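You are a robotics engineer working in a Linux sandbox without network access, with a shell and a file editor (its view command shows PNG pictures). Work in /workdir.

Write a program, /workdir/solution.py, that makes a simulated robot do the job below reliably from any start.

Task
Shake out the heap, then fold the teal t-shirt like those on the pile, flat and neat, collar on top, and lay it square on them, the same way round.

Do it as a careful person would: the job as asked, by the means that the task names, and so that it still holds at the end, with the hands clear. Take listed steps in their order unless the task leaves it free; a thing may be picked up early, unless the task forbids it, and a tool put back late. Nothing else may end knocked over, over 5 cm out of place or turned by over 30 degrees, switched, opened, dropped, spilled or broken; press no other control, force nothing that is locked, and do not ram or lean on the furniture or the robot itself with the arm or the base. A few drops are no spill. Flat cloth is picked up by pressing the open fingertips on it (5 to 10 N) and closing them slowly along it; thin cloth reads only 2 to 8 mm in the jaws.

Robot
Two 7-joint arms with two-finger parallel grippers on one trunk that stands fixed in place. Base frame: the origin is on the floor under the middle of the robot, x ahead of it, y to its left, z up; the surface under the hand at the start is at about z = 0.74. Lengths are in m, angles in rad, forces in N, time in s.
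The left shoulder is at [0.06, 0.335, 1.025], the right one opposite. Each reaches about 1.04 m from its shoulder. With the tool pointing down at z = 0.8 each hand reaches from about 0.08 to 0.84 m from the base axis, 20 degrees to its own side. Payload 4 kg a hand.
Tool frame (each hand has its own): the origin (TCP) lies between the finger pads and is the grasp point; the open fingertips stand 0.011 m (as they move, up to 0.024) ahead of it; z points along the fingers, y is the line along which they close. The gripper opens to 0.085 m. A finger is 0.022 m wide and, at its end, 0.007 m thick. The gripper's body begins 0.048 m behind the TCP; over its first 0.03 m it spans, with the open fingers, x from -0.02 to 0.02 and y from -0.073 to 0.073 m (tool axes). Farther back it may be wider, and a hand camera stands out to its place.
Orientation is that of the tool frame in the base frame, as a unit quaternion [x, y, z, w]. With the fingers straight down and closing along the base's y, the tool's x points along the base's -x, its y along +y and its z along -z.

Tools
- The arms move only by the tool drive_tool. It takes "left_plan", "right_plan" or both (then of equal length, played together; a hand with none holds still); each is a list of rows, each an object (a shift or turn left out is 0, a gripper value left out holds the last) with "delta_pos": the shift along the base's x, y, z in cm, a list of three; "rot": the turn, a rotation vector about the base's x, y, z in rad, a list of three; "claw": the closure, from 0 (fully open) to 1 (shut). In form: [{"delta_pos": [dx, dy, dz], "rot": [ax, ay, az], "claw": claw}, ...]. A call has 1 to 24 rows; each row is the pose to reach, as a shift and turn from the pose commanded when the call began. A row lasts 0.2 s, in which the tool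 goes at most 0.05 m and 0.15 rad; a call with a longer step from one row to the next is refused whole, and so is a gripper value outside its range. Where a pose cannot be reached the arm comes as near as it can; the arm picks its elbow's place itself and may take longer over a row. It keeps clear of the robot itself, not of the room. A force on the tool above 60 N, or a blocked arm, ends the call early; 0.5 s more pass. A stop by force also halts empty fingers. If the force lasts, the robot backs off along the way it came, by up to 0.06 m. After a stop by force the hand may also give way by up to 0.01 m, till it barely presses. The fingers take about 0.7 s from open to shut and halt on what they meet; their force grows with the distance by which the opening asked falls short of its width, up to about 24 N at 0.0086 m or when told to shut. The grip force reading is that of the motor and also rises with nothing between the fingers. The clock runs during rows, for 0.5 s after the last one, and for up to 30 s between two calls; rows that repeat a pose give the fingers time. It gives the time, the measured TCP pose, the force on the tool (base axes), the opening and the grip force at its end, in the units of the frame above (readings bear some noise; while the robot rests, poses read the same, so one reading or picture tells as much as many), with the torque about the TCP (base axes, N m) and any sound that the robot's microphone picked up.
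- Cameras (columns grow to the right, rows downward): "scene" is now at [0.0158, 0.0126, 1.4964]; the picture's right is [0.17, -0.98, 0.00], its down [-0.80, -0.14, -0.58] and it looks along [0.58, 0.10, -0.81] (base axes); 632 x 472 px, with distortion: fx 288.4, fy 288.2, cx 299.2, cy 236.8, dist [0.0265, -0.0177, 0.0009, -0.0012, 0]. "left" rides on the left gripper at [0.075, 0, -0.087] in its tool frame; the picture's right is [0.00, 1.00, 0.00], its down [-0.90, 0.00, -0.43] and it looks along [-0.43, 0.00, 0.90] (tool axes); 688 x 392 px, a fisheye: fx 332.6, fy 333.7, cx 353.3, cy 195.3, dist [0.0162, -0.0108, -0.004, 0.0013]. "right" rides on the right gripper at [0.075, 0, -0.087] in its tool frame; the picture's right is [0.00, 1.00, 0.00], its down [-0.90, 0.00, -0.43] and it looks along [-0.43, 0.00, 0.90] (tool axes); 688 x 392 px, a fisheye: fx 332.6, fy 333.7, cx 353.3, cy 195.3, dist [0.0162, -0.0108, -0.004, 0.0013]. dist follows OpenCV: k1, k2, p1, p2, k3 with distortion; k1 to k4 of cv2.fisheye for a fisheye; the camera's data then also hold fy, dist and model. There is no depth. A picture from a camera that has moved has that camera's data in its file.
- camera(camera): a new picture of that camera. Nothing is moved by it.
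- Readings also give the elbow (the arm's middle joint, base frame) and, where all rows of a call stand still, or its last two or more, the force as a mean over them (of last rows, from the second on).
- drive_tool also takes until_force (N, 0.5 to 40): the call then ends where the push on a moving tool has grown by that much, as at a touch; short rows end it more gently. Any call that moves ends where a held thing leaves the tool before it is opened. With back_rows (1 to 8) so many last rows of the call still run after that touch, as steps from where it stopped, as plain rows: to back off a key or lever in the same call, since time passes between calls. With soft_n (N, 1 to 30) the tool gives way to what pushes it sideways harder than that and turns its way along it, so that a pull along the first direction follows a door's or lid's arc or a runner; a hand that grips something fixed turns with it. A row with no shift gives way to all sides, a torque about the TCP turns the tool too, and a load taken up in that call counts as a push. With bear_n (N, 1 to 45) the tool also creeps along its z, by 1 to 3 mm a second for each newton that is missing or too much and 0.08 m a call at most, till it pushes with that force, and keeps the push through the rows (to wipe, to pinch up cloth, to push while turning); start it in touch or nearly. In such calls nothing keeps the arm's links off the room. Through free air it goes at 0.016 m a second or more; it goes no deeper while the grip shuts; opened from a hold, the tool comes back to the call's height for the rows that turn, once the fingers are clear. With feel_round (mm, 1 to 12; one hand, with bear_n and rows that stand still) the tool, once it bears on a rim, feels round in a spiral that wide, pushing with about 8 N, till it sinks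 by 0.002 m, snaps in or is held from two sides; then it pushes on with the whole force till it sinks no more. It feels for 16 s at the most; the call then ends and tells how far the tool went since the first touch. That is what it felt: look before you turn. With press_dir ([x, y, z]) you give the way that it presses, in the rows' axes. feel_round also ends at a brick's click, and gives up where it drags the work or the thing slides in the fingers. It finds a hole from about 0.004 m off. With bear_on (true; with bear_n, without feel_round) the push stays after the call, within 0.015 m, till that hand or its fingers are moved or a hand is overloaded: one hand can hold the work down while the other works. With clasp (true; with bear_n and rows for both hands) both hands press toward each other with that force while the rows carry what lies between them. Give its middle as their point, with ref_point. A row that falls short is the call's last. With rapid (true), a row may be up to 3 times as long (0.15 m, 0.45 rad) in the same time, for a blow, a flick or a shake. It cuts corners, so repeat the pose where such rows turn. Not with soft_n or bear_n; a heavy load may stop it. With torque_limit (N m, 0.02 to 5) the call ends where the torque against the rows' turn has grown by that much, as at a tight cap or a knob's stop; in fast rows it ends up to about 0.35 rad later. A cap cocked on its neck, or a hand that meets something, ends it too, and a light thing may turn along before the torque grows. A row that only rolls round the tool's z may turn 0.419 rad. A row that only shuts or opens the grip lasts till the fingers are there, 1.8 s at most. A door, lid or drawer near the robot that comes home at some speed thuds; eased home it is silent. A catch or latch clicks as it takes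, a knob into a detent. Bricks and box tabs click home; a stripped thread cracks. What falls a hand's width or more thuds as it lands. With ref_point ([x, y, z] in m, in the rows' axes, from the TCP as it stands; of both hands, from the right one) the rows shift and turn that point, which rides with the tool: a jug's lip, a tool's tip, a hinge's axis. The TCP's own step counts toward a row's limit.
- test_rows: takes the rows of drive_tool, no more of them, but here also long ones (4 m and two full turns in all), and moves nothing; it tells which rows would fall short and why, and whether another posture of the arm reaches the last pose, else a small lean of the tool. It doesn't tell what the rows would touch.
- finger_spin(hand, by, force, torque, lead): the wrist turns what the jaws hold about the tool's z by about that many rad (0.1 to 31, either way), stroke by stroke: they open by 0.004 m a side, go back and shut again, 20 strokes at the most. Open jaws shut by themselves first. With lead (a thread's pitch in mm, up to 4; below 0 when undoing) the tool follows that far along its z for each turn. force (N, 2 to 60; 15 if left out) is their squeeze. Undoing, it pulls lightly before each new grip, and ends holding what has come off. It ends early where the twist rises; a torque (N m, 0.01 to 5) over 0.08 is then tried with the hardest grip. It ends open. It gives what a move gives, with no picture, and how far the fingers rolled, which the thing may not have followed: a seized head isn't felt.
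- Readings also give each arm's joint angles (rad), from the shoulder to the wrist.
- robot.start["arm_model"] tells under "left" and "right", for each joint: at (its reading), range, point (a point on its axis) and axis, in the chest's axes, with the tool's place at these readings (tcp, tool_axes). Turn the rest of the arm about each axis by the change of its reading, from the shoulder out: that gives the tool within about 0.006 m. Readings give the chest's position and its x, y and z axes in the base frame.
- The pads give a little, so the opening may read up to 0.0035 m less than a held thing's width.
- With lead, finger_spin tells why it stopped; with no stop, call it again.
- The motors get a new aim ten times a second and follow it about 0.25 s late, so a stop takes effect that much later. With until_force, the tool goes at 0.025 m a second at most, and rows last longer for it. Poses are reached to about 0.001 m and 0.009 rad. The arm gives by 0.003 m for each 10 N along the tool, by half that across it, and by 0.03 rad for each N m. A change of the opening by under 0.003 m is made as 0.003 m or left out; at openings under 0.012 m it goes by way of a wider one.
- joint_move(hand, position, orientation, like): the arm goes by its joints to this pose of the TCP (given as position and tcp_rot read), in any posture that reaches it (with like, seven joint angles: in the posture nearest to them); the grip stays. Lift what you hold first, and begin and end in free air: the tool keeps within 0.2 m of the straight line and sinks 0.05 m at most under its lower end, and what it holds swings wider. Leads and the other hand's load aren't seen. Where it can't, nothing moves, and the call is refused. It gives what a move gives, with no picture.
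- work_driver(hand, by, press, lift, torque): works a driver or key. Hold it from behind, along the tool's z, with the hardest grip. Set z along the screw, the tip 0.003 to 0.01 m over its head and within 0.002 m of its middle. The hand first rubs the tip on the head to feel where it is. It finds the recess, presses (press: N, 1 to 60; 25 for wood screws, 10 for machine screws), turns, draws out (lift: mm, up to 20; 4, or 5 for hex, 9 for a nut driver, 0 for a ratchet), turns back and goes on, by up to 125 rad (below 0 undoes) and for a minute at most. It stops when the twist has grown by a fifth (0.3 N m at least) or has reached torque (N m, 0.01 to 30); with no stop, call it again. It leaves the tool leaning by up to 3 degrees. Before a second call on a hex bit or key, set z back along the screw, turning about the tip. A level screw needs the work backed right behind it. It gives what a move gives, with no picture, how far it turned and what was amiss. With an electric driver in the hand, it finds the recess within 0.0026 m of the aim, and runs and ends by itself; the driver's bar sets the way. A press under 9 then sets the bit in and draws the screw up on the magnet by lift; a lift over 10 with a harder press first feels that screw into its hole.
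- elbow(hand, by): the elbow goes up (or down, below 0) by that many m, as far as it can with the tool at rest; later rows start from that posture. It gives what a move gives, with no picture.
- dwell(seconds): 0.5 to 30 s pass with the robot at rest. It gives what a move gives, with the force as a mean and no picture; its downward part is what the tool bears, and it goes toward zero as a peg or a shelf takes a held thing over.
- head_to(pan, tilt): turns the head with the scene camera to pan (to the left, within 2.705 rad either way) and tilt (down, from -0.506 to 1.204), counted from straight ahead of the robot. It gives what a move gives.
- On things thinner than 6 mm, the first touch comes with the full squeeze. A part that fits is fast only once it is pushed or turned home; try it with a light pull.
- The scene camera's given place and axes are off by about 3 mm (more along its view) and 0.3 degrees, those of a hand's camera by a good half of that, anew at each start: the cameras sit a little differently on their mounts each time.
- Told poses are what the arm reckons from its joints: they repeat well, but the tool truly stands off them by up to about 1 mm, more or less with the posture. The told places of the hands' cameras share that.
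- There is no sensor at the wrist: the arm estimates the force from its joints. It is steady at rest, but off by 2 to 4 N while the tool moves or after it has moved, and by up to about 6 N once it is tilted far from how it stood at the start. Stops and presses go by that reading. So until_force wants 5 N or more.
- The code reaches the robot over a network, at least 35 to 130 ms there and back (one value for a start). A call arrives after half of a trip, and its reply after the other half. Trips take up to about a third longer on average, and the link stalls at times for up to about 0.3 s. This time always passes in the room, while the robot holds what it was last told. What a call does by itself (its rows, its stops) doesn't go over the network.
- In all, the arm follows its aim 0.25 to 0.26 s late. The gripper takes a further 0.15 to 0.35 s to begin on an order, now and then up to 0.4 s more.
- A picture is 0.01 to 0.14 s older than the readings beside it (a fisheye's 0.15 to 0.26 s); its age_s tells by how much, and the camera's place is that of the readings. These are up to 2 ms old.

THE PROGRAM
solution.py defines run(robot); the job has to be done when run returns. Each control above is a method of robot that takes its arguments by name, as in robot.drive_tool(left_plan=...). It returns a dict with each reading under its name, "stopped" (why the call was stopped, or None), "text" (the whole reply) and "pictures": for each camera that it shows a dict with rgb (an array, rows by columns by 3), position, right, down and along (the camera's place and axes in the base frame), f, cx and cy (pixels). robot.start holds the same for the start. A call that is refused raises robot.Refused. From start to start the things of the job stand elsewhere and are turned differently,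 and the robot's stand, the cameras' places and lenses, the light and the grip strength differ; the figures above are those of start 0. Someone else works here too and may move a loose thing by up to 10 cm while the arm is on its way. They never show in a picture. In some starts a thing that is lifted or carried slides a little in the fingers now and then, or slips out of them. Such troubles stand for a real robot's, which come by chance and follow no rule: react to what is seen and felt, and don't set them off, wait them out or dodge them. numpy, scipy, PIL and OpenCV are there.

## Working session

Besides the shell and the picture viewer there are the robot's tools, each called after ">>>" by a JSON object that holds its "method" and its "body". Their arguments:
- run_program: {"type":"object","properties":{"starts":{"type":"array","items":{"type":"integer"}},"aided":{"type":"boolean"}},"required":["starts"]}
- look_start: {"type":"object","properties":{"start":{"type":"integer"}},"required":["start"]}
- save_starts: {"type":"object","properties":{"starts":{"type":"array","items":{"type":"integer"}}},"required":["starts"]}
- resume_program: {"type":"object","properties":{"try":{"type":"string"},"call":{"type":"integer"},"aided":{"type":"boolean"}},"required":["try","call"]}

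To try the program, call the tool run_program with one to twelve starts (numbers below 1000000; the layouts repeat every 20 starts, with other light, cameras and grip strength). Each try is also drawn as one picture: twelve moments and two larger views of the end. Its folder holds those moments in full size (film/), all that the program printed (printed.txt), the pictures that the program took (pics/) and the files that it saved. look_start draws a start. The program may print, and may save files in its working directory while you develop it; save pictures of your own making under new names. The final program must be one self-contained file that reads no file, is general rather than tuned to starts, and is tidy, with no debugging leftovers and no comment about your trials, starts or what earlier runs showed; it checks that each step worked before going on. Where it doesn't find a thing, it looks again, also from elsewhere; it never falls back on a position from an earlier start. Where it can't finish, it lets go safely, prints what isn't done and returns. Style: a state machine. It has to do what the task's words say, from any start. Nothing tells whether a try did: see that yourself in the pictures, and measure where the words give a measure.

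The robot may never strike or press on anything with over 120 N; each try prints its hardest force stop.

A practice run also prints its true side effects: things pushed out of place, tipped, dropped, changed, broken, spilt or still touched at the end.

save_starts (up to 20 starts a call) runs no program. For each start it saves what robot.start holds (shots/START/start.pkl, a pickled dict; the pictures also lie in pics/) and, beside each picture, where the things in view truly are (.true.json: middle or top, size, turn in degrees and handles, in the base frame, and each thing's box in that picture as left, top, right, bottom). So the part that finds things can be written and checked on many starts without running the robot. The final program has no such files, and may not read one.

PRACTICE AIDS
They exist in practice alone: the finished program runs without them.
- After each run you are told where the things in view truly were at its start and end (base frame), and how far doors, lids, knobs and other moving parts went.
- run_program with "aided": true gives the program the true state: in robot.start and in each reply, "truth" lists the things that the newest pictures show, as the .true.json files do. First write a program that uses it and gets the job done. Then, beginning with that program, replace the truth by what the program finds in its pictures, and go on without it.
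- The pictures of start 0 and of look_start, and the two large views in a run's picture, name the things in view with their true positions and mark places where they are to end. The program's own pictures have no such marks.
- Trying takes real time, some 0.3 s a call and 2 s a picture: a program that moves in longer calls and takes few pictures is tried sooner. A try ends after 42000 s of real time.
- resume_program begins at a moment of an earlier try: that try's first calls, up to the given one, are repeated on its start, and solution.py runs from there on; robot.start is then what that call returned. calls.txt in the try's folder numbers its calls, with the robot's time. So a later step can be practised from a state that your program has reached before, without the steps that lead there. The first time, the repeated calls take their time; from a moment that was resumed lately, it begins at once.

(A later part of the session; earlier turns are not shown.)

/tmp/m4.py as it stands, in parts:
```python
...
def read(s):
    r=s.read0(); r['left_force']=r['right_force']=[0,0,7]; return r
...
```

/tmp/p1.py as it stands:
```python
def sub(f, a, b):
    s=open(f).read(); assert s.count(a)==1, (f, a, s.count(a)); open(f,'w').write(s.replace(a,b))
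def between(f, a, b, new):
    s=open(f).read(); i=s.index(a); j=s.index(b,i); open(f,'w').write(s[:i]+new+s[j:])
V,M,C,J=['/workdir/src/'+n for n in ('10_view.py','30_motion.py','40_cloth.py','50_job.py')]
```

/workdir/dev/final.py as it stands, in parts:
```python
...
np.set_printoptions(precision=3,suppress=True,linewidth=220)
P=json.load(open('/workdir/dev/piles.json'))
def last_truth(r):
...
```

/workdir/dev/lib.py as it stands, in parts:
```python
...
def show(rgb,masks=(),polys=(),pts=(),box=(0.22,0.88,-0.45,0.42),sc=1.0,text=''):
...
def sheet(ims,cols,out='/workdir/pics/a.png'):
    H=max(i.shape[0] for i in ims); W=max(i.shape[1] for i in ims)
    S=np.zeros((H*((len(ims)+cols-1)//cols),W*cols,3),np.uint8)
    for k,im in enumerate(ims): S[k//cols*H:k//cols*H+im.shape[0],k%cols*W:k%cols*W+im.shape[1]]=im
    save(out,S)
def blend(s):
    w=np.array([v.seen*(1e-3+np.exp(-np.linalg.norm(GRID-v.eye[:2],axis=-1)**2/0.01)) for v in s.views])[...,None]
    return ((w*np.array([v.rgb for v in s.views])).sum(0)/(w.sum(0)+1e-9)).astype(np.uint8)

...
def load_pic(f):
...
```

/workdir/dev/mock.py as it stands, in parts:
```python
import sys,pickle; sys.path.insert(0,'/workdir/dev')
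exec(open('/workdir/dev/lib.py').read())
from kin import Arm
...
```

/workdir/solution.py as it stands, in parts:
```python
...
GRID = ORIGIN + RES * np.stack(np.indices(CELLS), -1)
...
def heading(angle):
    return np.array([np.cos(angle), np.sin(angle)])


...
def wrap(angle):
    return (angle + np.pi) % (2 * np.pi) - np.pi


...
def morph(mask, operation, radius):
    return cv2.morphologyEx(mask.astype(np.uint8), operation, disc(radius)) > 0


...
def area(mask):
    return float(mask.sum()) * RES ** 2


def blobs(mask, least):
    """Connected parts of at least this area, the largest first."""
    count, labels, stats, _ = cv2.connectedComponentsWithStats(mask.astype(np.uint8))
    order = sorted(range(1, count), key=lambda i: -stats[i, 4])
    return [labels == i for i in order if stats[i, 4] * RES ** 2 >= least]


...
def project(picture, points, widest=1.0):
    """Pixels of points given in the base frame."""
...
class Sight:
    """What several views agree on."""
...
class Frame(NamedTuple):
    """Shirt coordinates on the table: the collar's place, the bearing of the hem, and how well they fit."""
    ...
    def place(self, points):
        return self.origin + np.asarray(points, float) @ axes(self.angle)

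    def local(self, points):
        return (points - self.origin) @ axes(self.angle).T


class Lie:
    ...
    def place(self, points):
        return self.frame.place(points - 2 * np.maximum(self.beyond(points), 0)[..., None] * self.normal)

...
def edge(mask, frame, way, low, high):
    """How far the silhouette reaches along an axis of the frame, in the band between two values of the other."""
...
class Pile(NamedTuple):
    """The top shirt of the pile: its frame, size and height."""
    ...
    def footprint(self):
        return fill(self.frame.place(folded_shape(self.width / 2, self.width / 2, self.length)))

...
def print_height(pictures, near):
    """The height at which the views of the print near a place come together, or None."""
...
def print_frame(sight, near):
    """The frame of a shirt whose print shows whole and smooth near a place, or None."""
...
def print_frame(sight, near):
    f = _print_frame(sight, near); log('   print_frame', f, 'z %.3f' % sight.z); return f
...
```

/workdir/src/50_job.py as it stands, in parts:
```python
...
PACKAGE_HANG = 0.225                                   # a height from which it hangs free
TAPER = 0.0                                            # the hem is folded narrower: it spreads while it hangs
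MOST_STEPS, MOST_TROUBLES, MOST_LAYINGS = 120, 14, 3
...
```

View /workdir/pics/a.png

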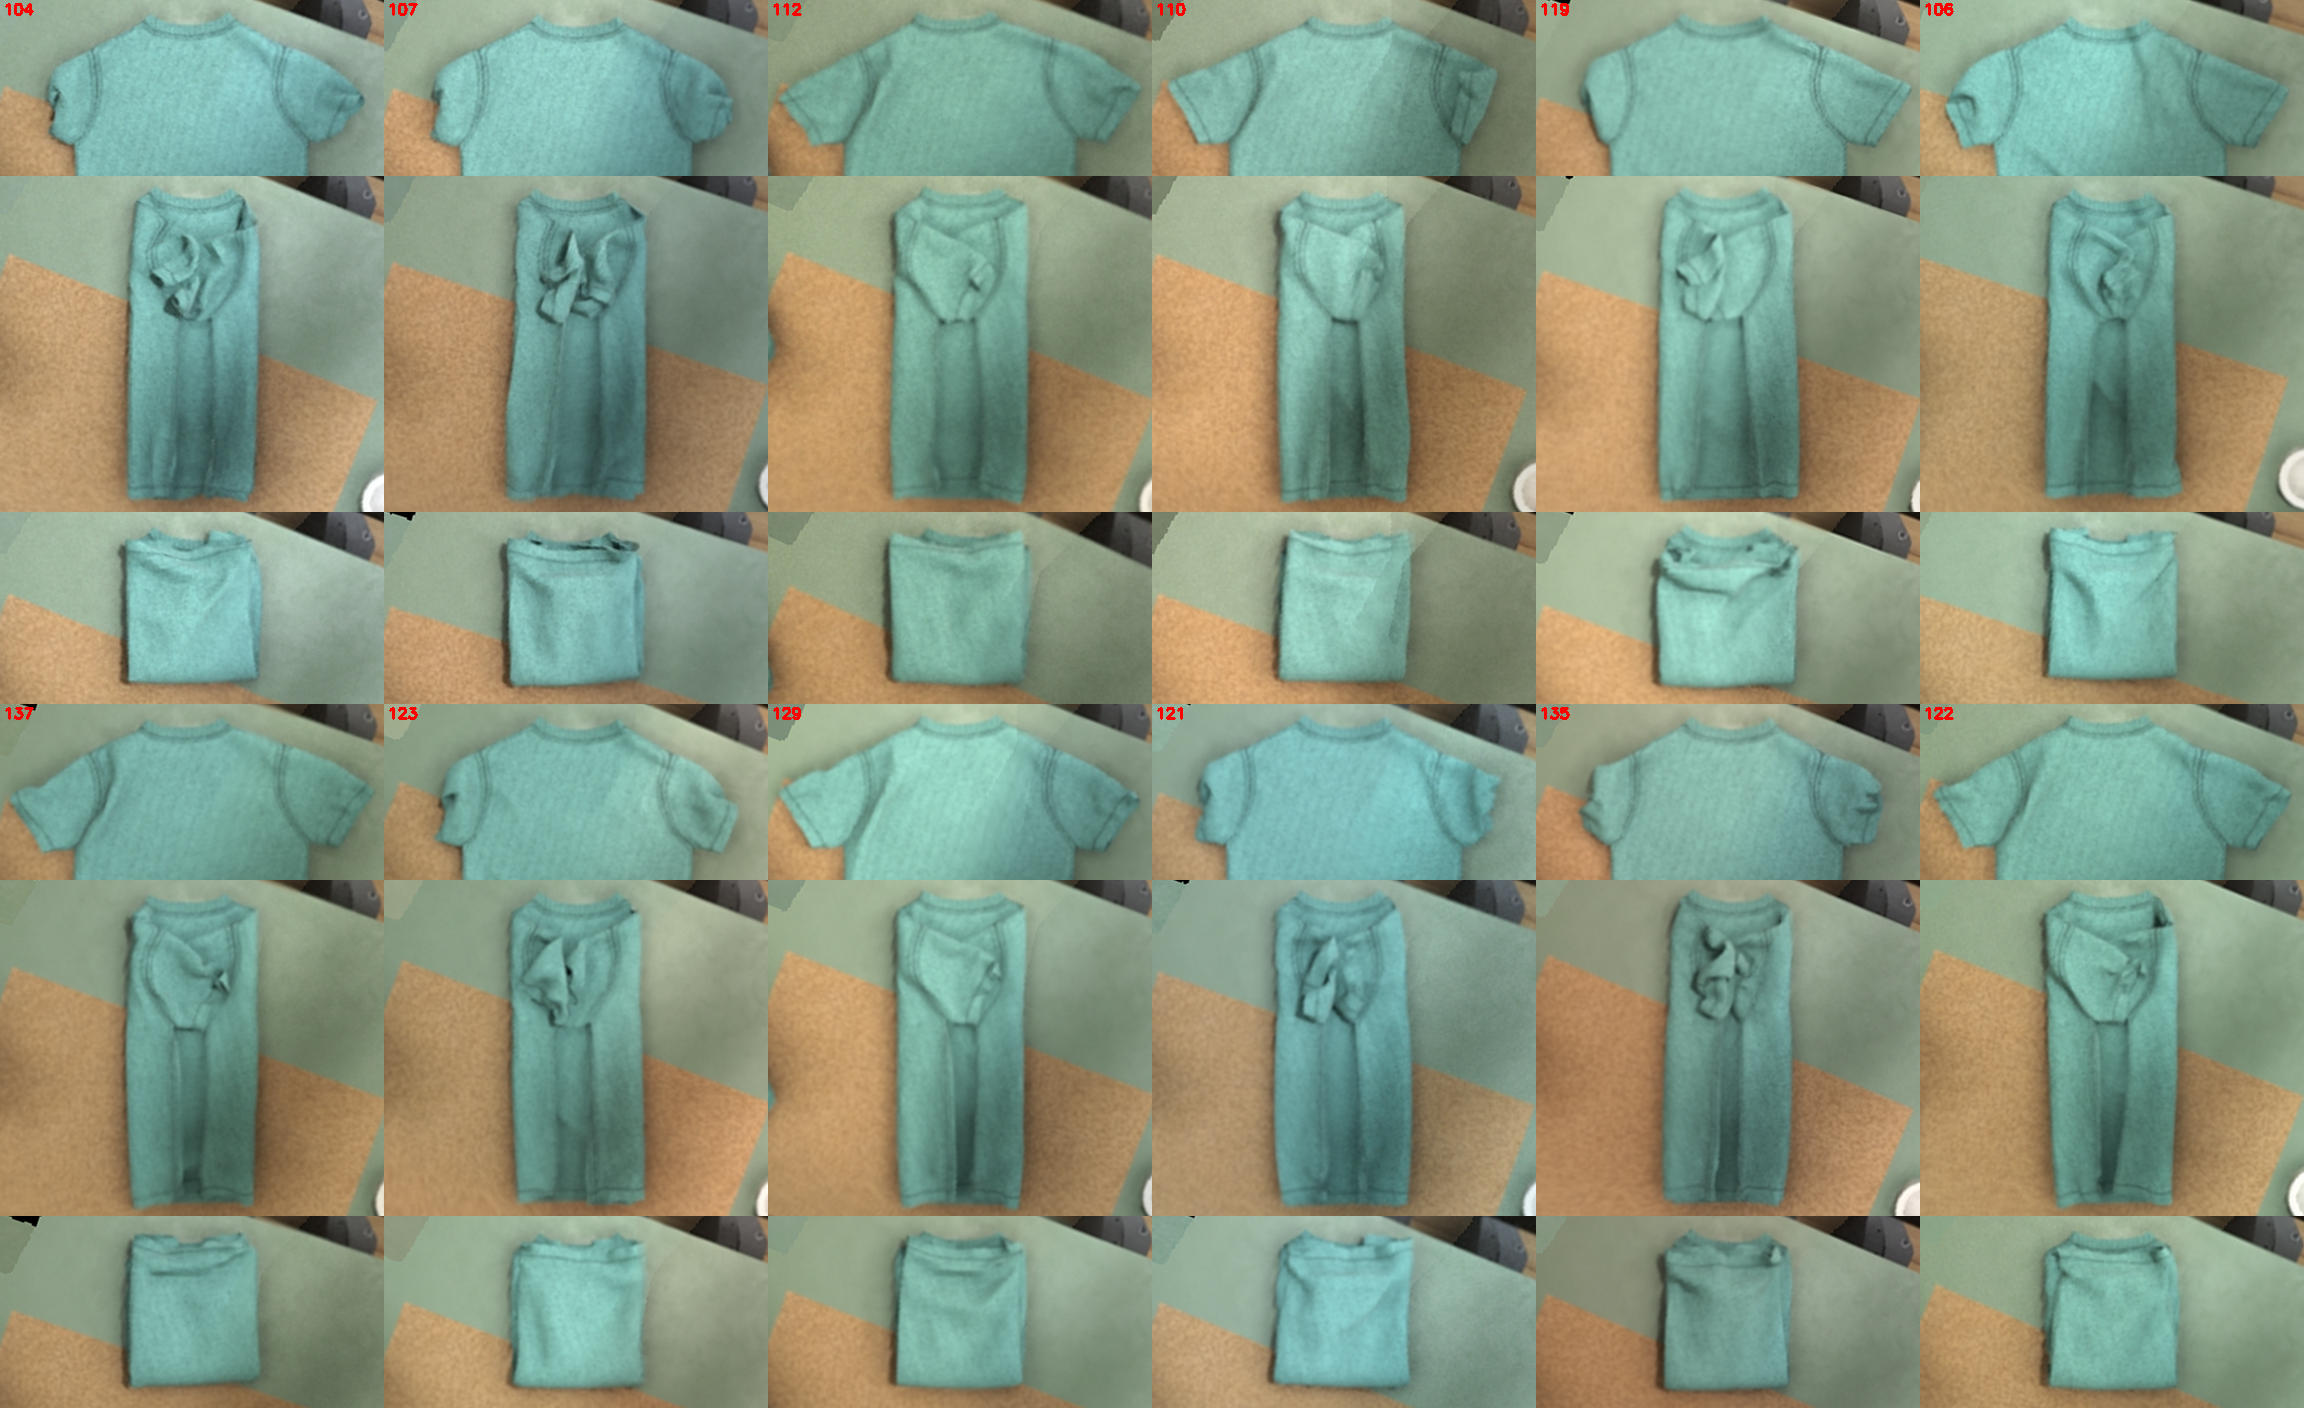

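```bash
cd /workdir && cat > /tmp/p4.py <<'E'
exec(open('/tmp/p1.py').read())
sub(J,'TAPER = 0.0                                            # the hem','TAPER = 0.012                                          # the hem')
E
python /tmp/p4.py; cat src/*.py > solution.py; awk 'length>120{print FILENAME": "FNR}' solution.py; python - <<'E'
import ast,collections
src=open('/workdir/solution.py').read(); t=ast.parse(src)
defs=set(); uses=collections.Counter()
for n in ast.walk(t):
    if isinstance(n,(ast.FunctionDef,ast.ClassDef)): defs.add(n.name)
    elif isinstance(n,ast.Name):
        if isinstance(n.ctx,ast.Store): defs.add(n.id)
        else: uses[n.id]+=1
    elif isinstance(n,ast.Attribute):
        if isinstance(n.ctx,ast.Store): defs.add(n.attr)
        else: uses[n.attr]+=1
print([d for d in defs if not uses[d]])
import builtins
args={a.arg for n in ast.walk(t) if isinstance(n,ast.arguments) for a in n.args+n.kwonlyargs+[x for x in (n.vararg,n.kwarg) if x]}
print([n.id for n in ast.walk(t) if isinstance(n,ast.Name) and n.id not in defs|args|set(dir(builtins))|{'np','cv2','enum','functools','itertools','NamedTuple','ndimage','optimize','Rotation','trouble','refusal'}])
E
sed -n '1,75p;170,215p' src/50_job.py; wc -l solution.py
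```

```text
['survey', 'draw_out', '_', 'fold_hem', 'shake_out', 'check', 'examine', 'recover', '__init__', 'give_up', 'fold_side', 'lay_out']
[]
# ---------------------------------------------------------------- the job

EYE_Z = TABLE_Z + 0.5
WORK_MIDDLE = np.array([0.48, 0.09])
HANDY = Frame(np.array([0.29, 0.0]), np.radians(20))   # a lie at which the two arms keep out of each other's way
PACKAGE_SPAN = 0.124                                   # between the hands on the folded shirt
PACKAGE_HANG = 0.225                                   # a height from which it hangs free
TAPER = 0.012                                          # the hem is folded narrower: it spreads while it hangs
MOST_STEPS, MOST_TROUBLES, MOST_LAYINGS = 120, 14, 3


class State(enum.Enum):
    SURVEY = enum.auto()
    EXAMINE = enum.auto()
    DRAW_OUT = enum.auto()
    SHAKE_OUT = enum.auto()
    LAY_OUT = enum.auto()
    FOLD_SIDE = enum.auto()
    FOLD_HEM = enum.auto()
    STACK = enum.auto()
    CHECK = enum.auto()
    RECOVER = enum.auto()
    GIVE_UP = enum.auto()
    DONE = enum.auto()


NEXT_FOLD = (State.FOLD_SIDE, State.FOLD_SIDE, State.FOLD_HEM, State.STACK)
HANDLING = (State.DRAW_OUT, State.SHAKE_OUT, State.LAY_OUT, *NEXT_FOLD)


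def folding_place(free):
    """The frame nearest to the handy one in which the flat shirt has room all round."""
    room = ndimage.distance_transform_edt(free) * RES
    rim = np.linspace(PATTERN, np.roll(PATTERN, 1, 0), 8).reshape(-1, 2)
    wanted = np.where(rim[:, 0] < 0.05, 0.028, 0.045)

    def cost(frame):
        cramped = np.maximum(wanted - sample(room, frame.place(rim), 1), 0).max()
        return 4 * cramped + np.linalg.norm(frame.origin - HANDY.origin) + 0.3 * abs(frame.angle - HANDY.angle)

    shifts = np.arange(-0.06, 0.061, 0.01)
    return min((Frame(HANDY.origin + shift, HANDY.angle + turn) for shift in itertools.product(shifts, shifts)
                for turn in (-0.1, -0.05, 0, 0.05, 0.1)), key=cost)


class Job:
    """The state machine. Each state is a method that returns the next state."""

    def __init__(self, robot):
        self.arms = Folder(robot)
        self.pile = None
        self.place = None                     # where the shirt is folded
        self.sight = self.mask = None         # the newest look at the shirt, and its silhouette there
        self.lie = self.frame = None
        self.on_pile = False
        self.shaken = False
        self.folds = {}
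        self.let_go_at = []                   # where the shirt's ends were last laid down
        self.layings = 0
        self.troubles = []
        self.setbacks = 0                     # troubles since the last step with the shirt that went through

    # ------------------------------------------------------------ looking

    def look_over(self, x, y):
        self.arms.part()
        return self.arms.look_from({hand: np.array([x, y + 0.13 * SIDE[hand], EYE_Z]) for hand in HANDS})

    def look_at_pile(self, middle):
        """The picture from straight above, and the height of the print that lies on top (or None)."""
        self.arms.aim_cameras({hand: np.array([0.6, 0.13 * SIDE[hand], EYE_Z - 0.1]) for hand in HANDS})
        eye = np.r_[middle - (0.02, 0), TABLE_Z + 0.38]
        pictures = self.arms.look_from({"right": eye, "left": eye + (-0.04, 0.26, 0.04)})
        return pictures[0], print_height(pictures, middle)

        self.arms.park(HANDS[1 - HANDS.index(hand)])
        hold, top, way = Hold(0.0, {hand: 0.0}), TABLE_Z + 0.47, np.array([0.0, SIDE[hand]])
        end, lean = np.array([0.43, 0.06]) + 0.2 * way, (0.3, 0.3)
        self.arms.move(hold.ways((self.arms.pose(hand).xy, TABLE_Z + 0.3), (WORK_MIDDLE, top, 0.0, lean),
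                                 (end - 0.42 * way, top, 0.0, lean)))
        self.arms.trail(hold, end, 0.0, way, 0.44, 0.42, first=lean)
        self.folds, self.let_go_at = {}, []

    # ------------------------------------------------------------ states

    def survey(self):
        """Finds and measures the pile."""
        self.arms.go_home()
        self.place = None
        pictures = self.look_over(0.44, 0.03)
        for x, y in ((0.66, 0.0), (0.55, -0.12), (0.6, 0.22)):
            pictures = pictures[-2:] + self.look_over(x, y)
            pile = folded_shirt(Sight(pictures, TABLE_Z + 0.035))
            if pile and self.measure_pile(pile.middle()):
                return State.EXAMINE
        raise Trouble("the pile is nowhere to be seen")

    def examine(self):
        """Looks how the shirt lies and picks the next step."""
        self.find_shirt()
        if self.pile_has_moved():
            return State.SURVEY
        if self.mask is None:
            return State.CHECK
        if self.place is None:
            bare = morph(self.sight.anywhere("bare"), cv2.MORPH_OPEN, 0.01)
            self.place = folding_place((bare | grow(self.mask, 0.02) | ~self.sight.seen) & ~self.pile.footprint())
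        if self.setbacks > 2:
            return State.DRAW_OUT
        go_on = self.shaken and self.setbacks < 2
        while self.folds and not self.ready_to_fold():
            self.folds.popitem()
        if self.folds or (go_on and self.ready_to_fold()):
            return NEXT_FOLD[len(self.folds)]
        self.lie = recognise(self.mask)
        if self.lie.match < 0.85:
            self.lie = None
        elif go_on and self.hem_is_free():
            return State.LAY_OUT
        return State.SHAKE_OUT

1288 solution.py
```

>>> {"method": "run_program", "body": {"starts": [200,205,208,211,213,214,216,218,209,204,207,212]}}

```text
start 200: the program ran to its end; ended at 205 s after 111 calls; force stops 0; side effects: none; picture: runs/014_start200/film.png
truly, at the start (base frame, m): teal t-shirt middle [0.549, 0.041, 0.774], its own corners (two of the hem, then the upper outer ends) [[0.645, 0.073, 0.743], [0.553, 0.076, 0.741], [0.48, 0.113, 0.744], [0.583, -0.054, 0.741]], the middle of its top edge [0.454, 0.001, 0.751], 23% lying open; pot saucer middle [0.567, 0.37, 0.749], turned -90.0 degrees; can pot middle [0.567, 0.47, 0.767], turned -90.0 degrees; folded teal t-shirt middle [0.616, -0.29, 0.77], turned -95.0 degrees; folded teal t-shirt middle [0.622, -0.285, 0.75], turned -98.0 degrees; coir block middle [0.567, 0.555, 0.772], turned -90.0 degrees; bee pick middle [0.567, 0.625, 0.794], turned -90.0 degrees; tea towel middle [0.74, 0.455, 0.767], its own corners [[0.644, 0.533, 0.755], [0.723, 0.523, 0.766], [0.829, 0.35, 0.755], [0.7, 0.516, 0.791]], 19% lying open; gift tray middle [0.737, 0.48, 0.752], turned -90.0 degrees
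truly, at the end (base frame, m): teal t-shirt middle [0.616, -0.289, 0.793], its own corners (two of the hem, then the upper outer ends) [[0.706, -0.222, 0.781], [0.677, -0.362, 0.785], [0.668, -0.271, 0.785], [0.665, -0.321, 0.796]], the middle of its top edge [0.715, -0.307, 0.782], 29% lying open; folded teal t-shirt middle [0.616, -0.29, 0.77], turned -95.0 degrees; folded teal t-shirt middle [0.622, -0.285, 0.75], turned -98.0 degrees

start 205: the program ran to its end; ended at 203 s after 109 calls; force stops 0; side effects: none; picture: runs/014_start205/film.png
truly, at the start (base frame, m): teal t-shirt middle [0.549, 0.041, 0.774], its own corners (two of the hem, then the upper outer ends) [[0.645, 0.072, 0.743], [0.553, 0.076, 0.741], [0.48, 0.113, 0.744], [0.583, -0.054, 0.741]], the middle of its top edge [0.454, 0.001, 0.751], 23% lying open; folded teal t-shirt middle [0.608, -0.243, 0.77], turned -82.0 degrees; folded teal t-shirt middle [0.613, -0.234, 0.75], turned -85.0 degrees; pot saucer middle [0.567, 0.37, 0.749], turned -90.0 degrees; can pot middle [0.567, 0.47, 0.767], turned -90.0 degrees; coir block middle [0.567, 0.555, 0.772], turned -90.0 degrees; tea towel middle [0.741, 0.455, 0.767], its own corners [[0.645, 0.532, 0.755], [0.723, 0.523, 0.766], [0.829, 0.349, 0.755], [0.7, 0.516, 0.791]], 19% lying open; bee pick middle [0.567, 0.625, 0.794], turned -90.0 degrees
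truly, at the end (base frame, m): teal t-shirt middle [0.597, -0.249, 0.793], its own corners (two of the hem, then the upper outer ends) [[0.673, -0.188, 0.786], [0.687, -0.283, 0.791], [0.623, -0.206, 0.791], [0.647, -0.283, 0.798]], the middle of its top edge [0.695, -0.238, 0.786], 27% lying open; folded teal t-shirt middle [0.608, -0.243, 0.77], turned -82.0 degrees; folded teal t-shirt middle [0.613, -0.234, 0.75], turned -85.0 degrees

start 208: the program ran to its end; ended at 213 s after 109 calls; force stops 0; side effects: none; picture: runs/014_start208/film.png
truly, at the start (base frame, m): teal t-shirt middle [0.549, 0.041, 0.774], its own corners (two of the hem, then the upper outer ends) [[0.645, 0.072, 0.743], [0.553, 0.076, 0.741], [0.48, 0.113, 0.744], [0.583, -0.054, 0.741]], the middle of its top edge [0.454, 0.001, 0.751], 23% lying open; pot saucer middle [0.567, 0.37, 0.749], turned -90.0 degrees; can pot middle [0.567, 0.47, 0.767], turned -90.0 degrees; folded teal t-shirt middle [0.735, -0.283, 0.77], turned -88.0 degrees; coir block middle [0.567, 0.555, 0.772], turned -90.0 degrees; folded teal t-shirt middle [0.741, -0.277, 0.75], turned -91.0 degrees; bee pick middle [0.567, 0.625, 0.794], turned -90.0 degrees; tea towel middle [0.741, 0.455, 0.767], its own corners [[0.645, 0.532, 0.755], [0.723, 0.523, 0.766], [0.829, 0.349, 0.755], [0.7, 0.516, 0.791]], 19% lying open; gift tray middle [0.737, 0.48, 0.752], turned -90.0 degrees; pick holder middle [0.567, 0.628, 0.755], turned -90.0 degrees
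truly, at the end (base frame, m): teal t-shirt middle [0.729, -0.284, 0.794], its own corners (two of the hem, then the upper outer ends) [[0.806, -0.197, 0.783], [0.811, -0.323, 0.791], [0.765, -0.258, 0.796], [0.775, -0.298, 0.806]], the middle of its top edge [0.832, -0.307, 0.782], 31% lying open; folded teal t-shirt middle [0.735, -0.283, 0.77], turned -88.0 degrees; folded teal t-shirt middle [0.741, -0.277, 0.75], turned -91.0 degrees

start 211: the program ran to its end; ended at 1441 s after 764 calls; force stops 0; side effects: none; picture: runs/014_start211/film.png
truly, at the start (base frame, m): teal t-shirt middle [0.549, 0.041, 0.774], its own corners (two of the hem, then the upper outer ends) [[0.645, 0.072, 0.743], [0.553, 0.076, 0.741], [0.48, 0.113, 0.744], [0.583, -0.054, 0.741]], the middle of its top edge [0.454, 0.001, 0.751], 23% lying open; pot saucer middle [0.567, 0.37, 0.749], turned -90.0 degrees; can pot middle [0.567, 0.47, 0.767], turned -90.0 degrees; folded teal t-shirt middle [0.671, -0.222, 0.77], turned -105.0 degrees; folded teal t-shirt middle [0.675, -0.219, 0.75], turned -107.0 degrees; coir block middle [0.567, 0.555, 0.772], turned -90.0 degrees; tea towel middle [0.741, 0.455, 0.767], its own corners [[0.645, 0.532, 0.755], [0.723, 0.523, 0.766], [0.829, 0.349, 0.755], [0.7, 0.516, 0.791]], 19% lying open
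truly, at the end (base frame, m): teal t-shirt middle [0.663, -0.218, 0.795], its own corners (two of the hem, then the upper outer ends) [[0.754, -0.21, 0.79], [0.731, -0.272, 0.795], [0.704, -0.251, 0.791], [0.694, -0.271, 0.801]], the middle of its top edge [0.758, -0.254, 0.785], 27% lying open; folded teal t-shirt middle [0.671, -0.222, 0.77], turned -105.0 degrees; folded teal t-shirt middle [0.675, -0.219, 0.75], turned -107.0 degrees

start 213: the program ran to its end; ended at 212 s after 110 calls; force stops 0; side effects: none; picture: runs/014_start213/film.png
truly, at the start (base frame, m): teal t-shirt middle [0.549, 0.041, 0.774], its own corners (two of the hem, then the upper outer ends) [[0.645, 0.072, 0.743], [0.553, 0.076, 0.741], [0.48, 0.113, 0.744], [0.583, -0.054, 0.741]], the middle of its top edge [0.454, 0.001, 0.751], 23% lying open; pot saucer middle [0.567, 0.37, 0.749], turned -90.0 degrees; can pot middle [0.567, 0.47, 0.767], turned -90.0 degrees; coir block middle [0.567, 0.555, 0.772], turned -90.0 degrees; tea towel middle [0.741, 0.455, 0.767], its own corners [[0.645, 0.532, 0.755], [0.723, 0.523, 0.766], [0.829, 0.349, 0.755], [0.7, 0.516, 0.791]], 19% lying open; folded teal t-shirt middle [0.699, -0.262, 0.77], turned -88.0 degrees; folded teal t-shirt middle [0.705, -0.257, 0.75], turned -91.0 degrees; gift tray middle [0.737, 0.48, 0.752], turned -90.0 degrees; bee pick middle [0.567, 0.625, 0.794], turned -90.0 degrees
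truly, at the end (base frame, m): teal t-shirt middle [0.69, -0.262, 0.793], its own corners (two of the hem, then the upper outer ends) [[0.776, -0.227, 0.795], [0.782, -0.301, 0.792], [0.718, -0.224, 0.791], [0.727, -0.309, 0.8]], the middle of its top edge [0.79, -0.257, 0.788], 27% lying open; folded teal t-shirt middle [0.699, -0.262, 0.77], turned -88.0 degrees; folded teal t-shirt middle [0.705, -0.257, 0.75], turned -91.0 degrees

start 214: the program ran to its end; ended at 220 s after 109 calls; force stops 0; side effects: none; picture: runs/014_start214/film.png
truly, at the start (base frame, m): teal t-shirt middle [0.549, 0.041, 0.774], its own corners (two of the hem, then the upper outer ends) [[0.645, 0.073, 0.743], [0.553, 0.076, 0.741], [0.48, 0.113, 0.744], [0.583, -0.054, 0.741]], the middle of its top edge [0.454, 0.001, 0.751], 23% lying open; pot saucer middle [0.567, 0.37, 0.749], turned -90.0 degrees; can pot middle [0.567, 0.47, 0.767], turned -90.0 degrees; coir block middle [0.567, 0.555, 0.772], turned -90.0 degrees; folded teal t-shirt middle [0.687, -0.296, 0.77], turned -110.0 degrees; bee pick middle [0.567, 0.625, 0.794], turned -90.0 degrees; tea towel middle [0.74, 0.455, 0.767], its own corners [[0.644, 0.533, 0.755], [0.723, 0.523, 0.766], [0.829, 0.35, 0.755], [0.7, 0.516, 0.791]], 19% lying open; folded teal t-shirt middle [0.69, -0.293, 0.75], turned -113.0 degrees; gift tray middle [0.737, 0.48, 0.752], turned -90.0 degrees
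truly, at the end (base frame, m): teal t-shirt middle [0.675, -0.292, 0.793], its own corners (two of the hem, then the upper outer ends) [[0.773, -0.289, 0.786], [0.745, -0.366, 0.787], [0.72, -0.275, 0.79], [0.702, -0.347, 0.797]], the middle of its top edge [0.765, -0.331, 0.784], 27% lying open; folded teal t-shirt middle [0.687, -0.296, 0.77], turned -110.0 degrees; folded teal t-shirt middle [0.69, -0.293, 0.75], turned -113.0 degrees

start 216: the program ran to its end; ended at 221 s after 109 calls; force stops 0; side effects: none; picture: runs/014_start216/film.png
truly, at the start (base frame, m): teal t-shirt middle [0.545, 0.019, 0.774], its own corners (two of the hem, then the upper outer ends) [[0.449, -0.012, 0.743], [0.541, -0.016, 0.741], [0.614, -0.053, 0.744], [0.511, 0.115, 0.741]], the middle of its top edge [0.64, 0.06, 0.751], 23% lying open; folded teal t-shirt middle [0.642, -0.279, 0.77], turned -59.0 degrees; folded teal t-shirt middle [0.642, -0.272, 0.75], turned -62.0 degrees; pot saucer middle [0.567, 0.37, 0.749], turned -90.0 degrees; can pot middle [0.567, 0.47, 0.767], turned -90.0 degrees
truly, at the end (base frame, m): teal t-shirt middle [0.63, -0.287, 0.797], its own corners (two of the hem, then the upper outer ends) [[0.666, -0.231, 0.792], [0.722, -0.309, 0.789], [0.642, -0.286, 0.787], [0.632, -0.272, 0.798]], the middle of its top edge [0.71, -0.223, 0.782], 28% lying open; folded teal t-shirt middle [0.642, -0.279, 0.77], turned -59.0 degrees; folded teal t-shirt middle [0.642, -0.272, 0.75], turned -62.0 degrees

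start 218: the program ran to its end; ended at 223 s after 110 calls; force stops 0; side effects: none; picture: runs/014_start218/film.png
truly, at the start (base frame, m): teal t-shirt middle [0.545, 0.019, 0.774], its own corners (two of the hem, then the upper outer ends) [[0.449, -0.012, 0.743], [0.541, -0.016, 0.741], [0.614, -0.053, 0.744], [0.511, 0.114, 0.741]], the middle of its top edge [0.64, 0.059, 0.751], 23% lying open; folded teal t-shirt middle [0.625, -0.271, 0.77], turned -120.0 degrees; folded teal t-shirt middle [0.626, -0.267, 0.75], turned -123.0 degrees; pot saucer middle [0.567, 0.37, 0.749], turned -90.0 degrees
truly, at the end (base frame, m): teal t-shirt middle [0.617, -0.271, 0.795], its own corners (two of the hem, then the upper outer ends) [[0.72, -0.261, 0.785], [0.671, -0.347, 0.787], [0.602, -0.291, 0.792], [0.638, -0.311, 0.801]], the middle of its top edge [0.699, -0.31, 0.782], 27% lying open; folded teal t-shirt middle [0.625, -0.271, 0.77], turned -120.0 degrees; folded teal t-shirt middle [0.626, -0.267, 0.75], turned -123.0 degrees

start 209: the program ran to its end; ended at 207 s after 111 calls; force stops 0; side effects: none; picture: runs/014_start209/film.png
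truly, at the start (base frame, m): teal t-shirt middle [0.549, 0.041, 0.774], its own corners (two of the hem, then the upper outer ends) [[0.645, 0.073, 0.743], [0.553, 0.076, 0.741], [0.48, 0.113, 0.744], [0.583, -0.054, 0.741]], the middle of its top edge [0.454, 0.001, 0.751], 23% lying open; folded teal t-shirt middle [0.68, -0.242, 0.77], turned -107.0 degrees; folded teal t-shirt middle [0.684, -0.239, 0.75], turned -110.0 degrees; pot saucer middle [0.567, 0.37, 0.749], turned -90.0 degrees
truly, at the end (base frame, m): teal t-shirt middle [0.672, -0.24, 0.795], its own corners (two of the hem, then the upper outer ends) [[0.769, -0.216, 0.782], [0.731, -0.321, 0.787], [0.718, -0.226, 0.794], [0.704, -0.284, 0.803]], the middle of its top edge [0.763, -0.278, 0.782], 28% lying open; folded teal t-shirt middle [0.68, -0.242, 0.77], turned -107.0 degrees; folded teal t-shirt middle [0.684, -0.239, 0.75], turned -110.0 degrees

start 204: the program ran to its end; ended at 197 s after 109 calls; force stops 0; side effects: none; picture: runs/014_start204/film.png
truly, at the start (base frame, m): teal t-shirt middle [0.545, 0.019, 0.774], its own corners (two of the hem, then the upper outer ends) [[0.449, -0.012, 0.743], [0.541, -0.016, 0.741], [0.614, -0.053, 0.744], [0.511, 0.115, 0.741]], the middle of its top edge [0.64, 0.06, 0.751], 23% lying open; pot saucer middle [0.567, 0.37, 0.749], turned -90.0 degrees; can pot middle [0.567, 0.47, 0.767], turned -90.0 degrees; coir block middle [0.567, 0.555, 0.772], turned -90.0 degrees; tea towel middle [0.74, 0.455, 0.767], its own corners [[0.644, 0.533, 0.755], [0.723, 0.523, 0.766], [0.829, 0.35, 0.755], [0.7, 0.516, 0.791]], 19% lying open; gift tray middle [0.737, 0.48, 0.752], turned -90.0 degrees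; folded teal t-shirt middle [0.728, -0.306, 0.77], turned -87.0 degrees
truly, at the end (base frame, m): teal t-shirt middle [0.722, -0.306, 0.793], its own corners (two of the hem, then the upper outer ends) [[0.801, -0.248, 0.787], [0.803, -0.335, 0.787], [0.73, -0.336, 0.799], [0.771, -0.273, 0.786]], the middle of its top edge [0.823, -0.317, 0.782], 27% lying open; folded teal t-shirt middle [0.728, -0.306, 0.77], turned -87.0 degrees; folded teal t-shirt middle [0.734, -0.301, 0.75], turned -90.0 degrees

start 207: the program ran to its end; ended at 467 s after 217 calls; force stops 0; side effects: none; picture: runs/014_start207/film.png
truly, at the start (base frame, m): teal t-shirt middle [0.545, 0.019, 0.774], its own corners (two of the hem, then the upper outer ends) [[0.449, -0.012, 0.743], [0.541, -0.016, 0.741], [0.614, -0.053, 0.744], [0.511, 0.114, 0.741]], the middle of its top edge [0.64, 0.059, 0.751], 23% lying open; folded teal t-shirt middle [0.736, -0.321, 0.77], turned -76.0 degrees; folded teal t-shirt middle [0.739, -0.312, 0.75], turned -79.0 degrees; pot saucer middle [0.567, 0.37, 0.749], turned -90.0 degrees
truly, at the end (base frame, m): teal t-shirt middle [0.729, -0.329, 0.794], its own corners (two of the hem, then the upper outer ends) [[0.799, -0.266, 0.794], [0.835, -0.373, 0.79], [0.728, -0.309, 0.793], [0.78, -0.336, 0.793]], the middle of its top edge [0.823, -0.317, 0.783], 28% lying open; folded teal t-shirt middle [0.736, -0.321, 0.77], turned -76.0 degrees; folded teal t-shirt middle [0.739, -0.312, 0.75], turned -79.0 degrees

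start 212: the program ran to its end; ended at 206 s after 110 calls; force stops 0; side effects: none; picture: runs/014_start212/film.png
truly, at the start (base frame, m): teal t-shirt middle [0.549, 0.041, 0.774], its own corners (two of the hem, then the upper outer ends) [[0.645, 0.073, 0.743], [0.553, 0.076, 0.741], [0.48, 0.113, 0.744], [0.583, -0.054, 0.741]], the middle of its top edge [0.454, 0.001, 0.751], 23% lying open; pot saucer middle [0.567, 0.37, 0.749], turned -90.0 degrees; can pot middle [0.567, 0.47, 0.767], turned -90.0 degrees; folded teal t-shirt middle [0.605, -0.268, 0.77], turned -118.0 degrees; folded teal t-shirt middle [0.607, -0.265, 0.75], turned -121.0 degrees; tea towel middle [0.74, 0.455, 0.767], its own corners [[0.644, 0.533, 0.755], [0.723, 0.523, 0.766], [0.829, 0.35, 0.755], [0.7, 0.516, 0.791]], 19% lying open; coir block middle [0.567, 0.555, 0.772], turned -90.0 degrees; gift tray middle [0.737, 0.48, 0.752], turned -90.0 degrees
truly, at the end (base frame, m): teal t-shirt middle [0.596, -0.267, 0.794], its own corners (two of the hem, then the upper outer ends) [[0.673, -0.274, 0.782], [0.639, -0.364, 0.787], [0.638, -0.258, 0.796], [0.627, -0.326, 0.801]], the middle of its top edge [0.681, -0.326, 0.782], 30% lying open; folded teal t-shirt middle [0.605, -0.268, 0.77], turned -118.0 degrees; folded teal t-shirt middle [0.607, -0.265, 0.75], turned -121.0 degrees
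```

```bash
cd /workdir; cp solution.py solution_014.py; cat runs/014_start*/printed.txt | head; ls runs/014_start200 runs/014_start200/film; head -30 runs/014_start207/calls.txt | cut -c1-200; python - <<'E'
import json,numpy as np
P=json.load(open('/workdir/dev/piles.json'))
P['4']=[0.728,-0.306,np.radians(3)];P['7']=[0.736,-0.321,np.radians(14)];P['8']=[0.735,-0.283,np.radians(2)]
json.dump(P,open('/workdir/dev/piles.json','w'))
E
cat > dev/judge.py <<'E'
import sys,glob,json
exec(open('/workdir/dev/lib.py').read())
P=json.load(open('/workdir/dev/piles.json'))
ims=[]
for r in sys.argv[1:]:
    n=int(r.split('start')[1]); x,y,a=P[str(n%20)]
    fr=Frame(np.array([x,y])+0.0995*heading(a),a+np.pi); pile=Pile(fr,0.18,0.199,0.781)
    pics=[load_pic(sorted(glob.glob(f'/workdir/runs/{r}/pics/*_{c}.png'))[-1]) for c in ('right','left')]
    s=Sight(pics[:1],0.797); m=[b for b in blobs(s.cloth,0.02) if (b&pile.footprint()).any()][0]
    L=fr.local(GRID[m])-(0.0995,0); lo,hi=L.min(0),L.max(0)
    (c,wh,ang)=cv2.minAreaRect((GRID[m]*1000).astype(np.float32))
    core=morph(m,cv2.MORPH_OPEN,0.025); k=np.array([[edge(m,fr,w,*b)] for w,b in (((-1,0),(-.07,.07)),((1,0),(-.07,.07)),((0,-1),(.03,.17)),((0,1),(.03,.17)))])[:,0]
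    Q=fr.local(GRID[m]); stick=max((-Q[:,0]).max()-k[0],Q[:,0].max()-k[1],(-Q[:,1]).max()-k[2],Q[:,1].max()-k[3])
    top=print_height(pics,np.array([x,y])); pf=top and print_frame(Sight(pics[:1],top),np.array([x,y]))
    t='size %.1f x %.1f edges %s\nout %.1f fill %.2f turn %.0f'%(100*(hi-lo)[1],100*(hi-lo)[0],np.round(100*np.r_[-lo-(0.0995,0.09),hi-(0.0995,0.09)],1),100*stick,area(m)/(wh[0]*wh[1]*1e-6),np.degrees(wrap(pf.angle-fr.angle)) if pf else np.nan)
    print(r,t.replace('\n',' '))
    rect=fr.place([(0,-.09),(0,.09),(.199,.09),(.199,-.09)])
    ims.append(show(s.views[0].rgb,polys=[rect],box=(x-0.16,x+0.16,y-0.16,y+0.16),text=r+'\n'+t))
    px=project(pics[1],np.array([[x,y,0.78]]))[0].astype(int); im=np.pad(pics[1]['rgb'],((100,100),(100,100),(0,0)))[px[1]+20:px[1]+180,px[0]+20:px[0]+180]
    ims.append(cv2.resize(im,(320,320),interpolation=cv2.INTER_CUBIC))
sheet(ims,6)
E
python dev/judge.py $(for n in 200 205 208 211 213 214 216 218 209 204 207 212; do echo 014_start$n; done)
```

```text
runs/014_start200:
calls.txt
film
film.png
pics
printed.txt
solution.py

runs/014_start200/film:
00_0s.png
01_17s.png
02_36s.png
03_60s.png
04_74s.png
05_95s.png
06_110s.png
07_131s.png
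08_147s.png
09_165s.png
10_195s.png
11_205s.png
1 9.5 s joint_move
2 18.4 s joint_move
3 20.8 s drive_tool
4 20.9 s camera
5 21.1 s camera
6 23.8 s drive_tool
7 23.9 s camera
8 24.1 s camera
9 26.4 s drive_tool
10 28.6 s drive_tool
11 28.7 s camera
12 28.9 s camera
13 31.8 s drive_tool
14 31.9 s camera
15 32.1 s camera
16 35.3 s drive_tool
17 35.4 s camera
18 35.6 s camera
19 39.7 s drive_tool
20 39.8 s camera
21 40.9 s drive_tool
22 42.1 s drive_tool
23 43.3 s drive_tool
24 47.5 s drive_tool
25 48.4 s drive_tool
26 52.0 s drive_tool
27 58.7 s drive_tool
28 59.5 s drive_tool
29 66.3 s drive_tool
30 70.5 s drive_tool
014_start200 size 18.8 x 20.1 edges [ 0.8  0.4 -0.6  0.4] out 1.0 fill 0.88 turn -3
014_start205 size 17.8 x 19.7 edges [-0.5 -0.6  0.4  0.4] out 0.7 fill 0.91 turn 1
014_start208 size 19.4 x 20.2 edges [ 0.4  0.4 -0.2  0.9] out 1.1 fill 0.89 turn -6
014_start211 size 16.8 x 20.2 edges [ 0.  -0.2  0.2 -1. ] out 0.9 fill 0.91 turn -3
014_start213 size 17.7 x 19.9 edges [-0.  -0.2  0.  -0.1] out 0.7 fill 0.93 turn 0
014_start214 size 18.3 x 19.6 edges [-0.8 -0.2  0.5  0.4] out 0.7 fill 0.89 turn -2
014_start216 size 17.5 x 20.5 edges [-0.2 -0.1  0.8 -0.3] out 1.0 fill 0.91 turn 2
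014_start218 size 19.0 x 19.7 edges [-0.1  0.3 -0.1  0.7] out 1.2 fill 0.84 turn 2
014_start209 size 18.6 x 20.5 edges [-0.1  0.   0.7  0.6] out 1.0 fill 0.88 turn -4
014_start204 size 17.4 x 20.1 edges [ 0.4 -0.1 -0.2 -0.5] out 0.8 fill 0.93 turn -3
014_start207 size 18.5 x 19.7 edges [-0.4 -0.6  0.2  1.1] out 0.9 fill 0.91 turn -3
014_start212 size 18.7 x 20.5 edges [ 0.6 -0.3  0.   1. ] out 1.2 fill 0.87 turn -6
```

View /workdir/pics/a.png

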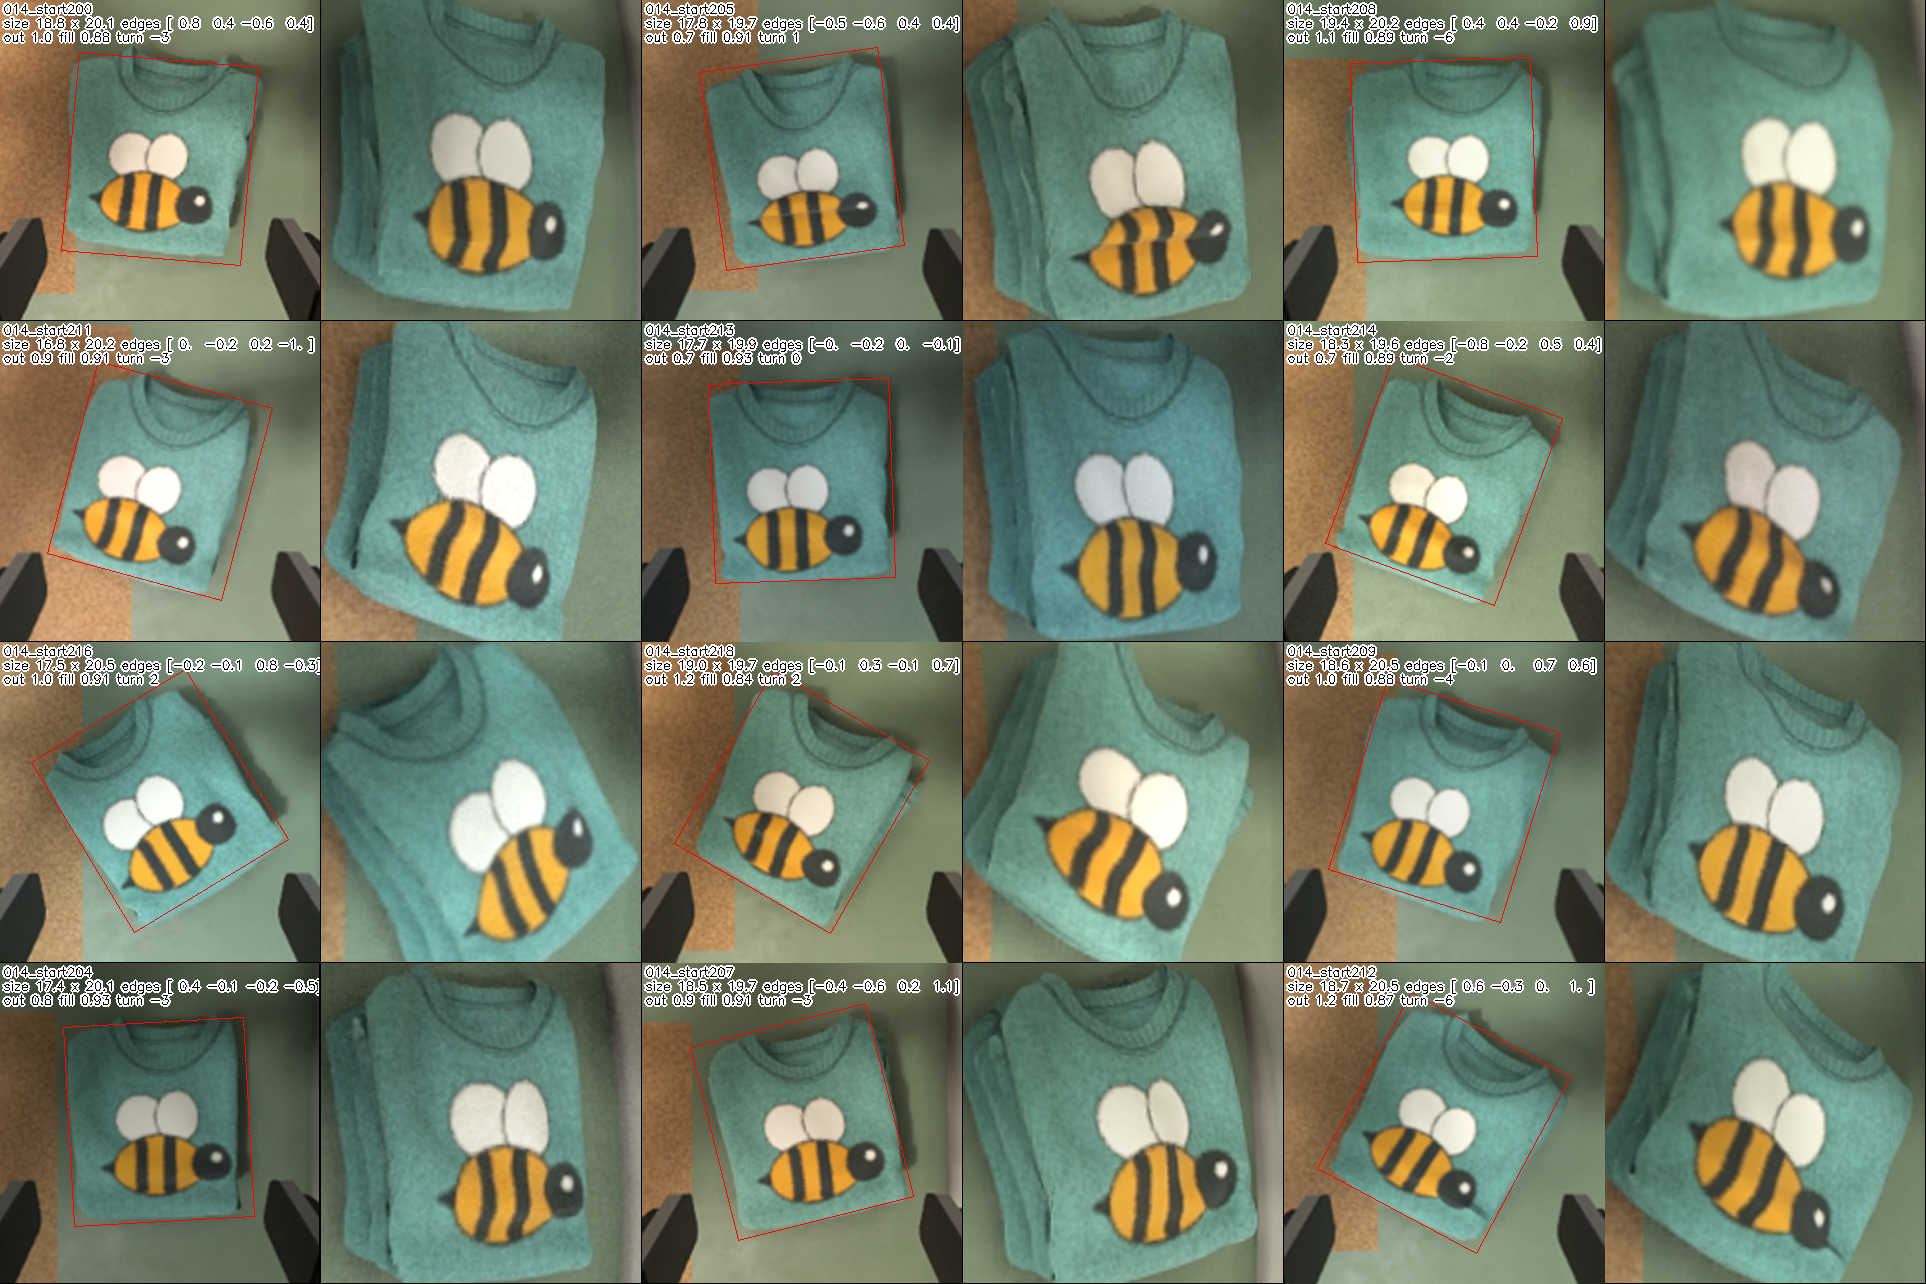

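```bash
cd /workdir && ls -l --time-style=full-iso runs/014_start211/pics | sed -n '2p;$p'; ls -l --time-style=full-iso runs/014_start*/film.png | cut -c30-; cat > /tmp/c6.py <<'E'
import sys,glob
exec(open('/workdir/dev/lib.py').read())
r=sys.argv[1]; lo,hi=int(sys.argv[2]),int(sys.argv[3])
fs=[f for f in sorted(glob.glob(f'/workdir/runs/{r}/pics/*.png')) if lo<=int(f.split('/')[-1].split('_')[0])<=hi]
T={int(l.split()[0]):l.split()[1] for l in open(f'/workdir/runs/{r}/calls.txt')}
ims=[]
for a,b in zip(fs,fs[1:]):
    na,nb=(int(f.split('/')[-1].split('_')[0]) for f in (a,b))
    if nb!=na+1 or 'scene' in a+b: continue
    p,q=load_pic(a),load_pic(b)
    if min(p['position'][2],q['position'][2])<1.1 or p['position'][0]>0.6 and p['position'][2]>1.2: continue
    s=Sight([p,q] if 'left' in a else [p],0.745 if 'left' in a else 0.8)
    ims.append(show(blend(s),box=(0.22,0.86,-0.45,0.42),sc=0.36,text='%d t=%s'%(na,T.get(na))))
sheet(ims,int(sys.argv[4]))
E
python /tmp/c6.py 014_start211 1 800 7
```

```text
-rw-r--r-- 1 agent agent    272 1970-01-01 00:00:00.000000000 +0000 000_left.json
-rw-r--r-- 1 agent agent 447084 1970-01-01 00:00:00.000000000 +0000 824_left.png
314 1970-01-01 00:00:00.000000000 +0000 runs/014_start200/film.png
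341 1970-01-01 00:00:00.000000000 +0000 runs/014_start204/film.png
175 1970-01-01 00:00:00.000000000 +0000 runs/014_start205/film.png
149 1970-01-01 00:00:00.000000000 +0000 runs/014_start207/film.png
403 1970-01-01 00:00:00.000000000 +0000 runs/014_start208/film.png
958 1970-01-01 00:00:00.000000000 +0000 runs/014_start209/film.png
606 1970-01-01 00:00:00.000000000 +0000 runs/014_start211/film.png
978 1970-01-01 00:00:00.000000000 +0000 runs/014_start212/film.png
785 1970-01-01 00:00:00.000000000 +0000 runs/014_start213/film.png
042 1970-01-01 00:00:00.000000000 +0000 runs/014_start214/film.png
971 1970-01-01 00:00:00.000000000 +0000 runs/014_start216/film.png
841 1970-01-01 00:00:00.000000000 +0000 runs/014_start218/film.png
```

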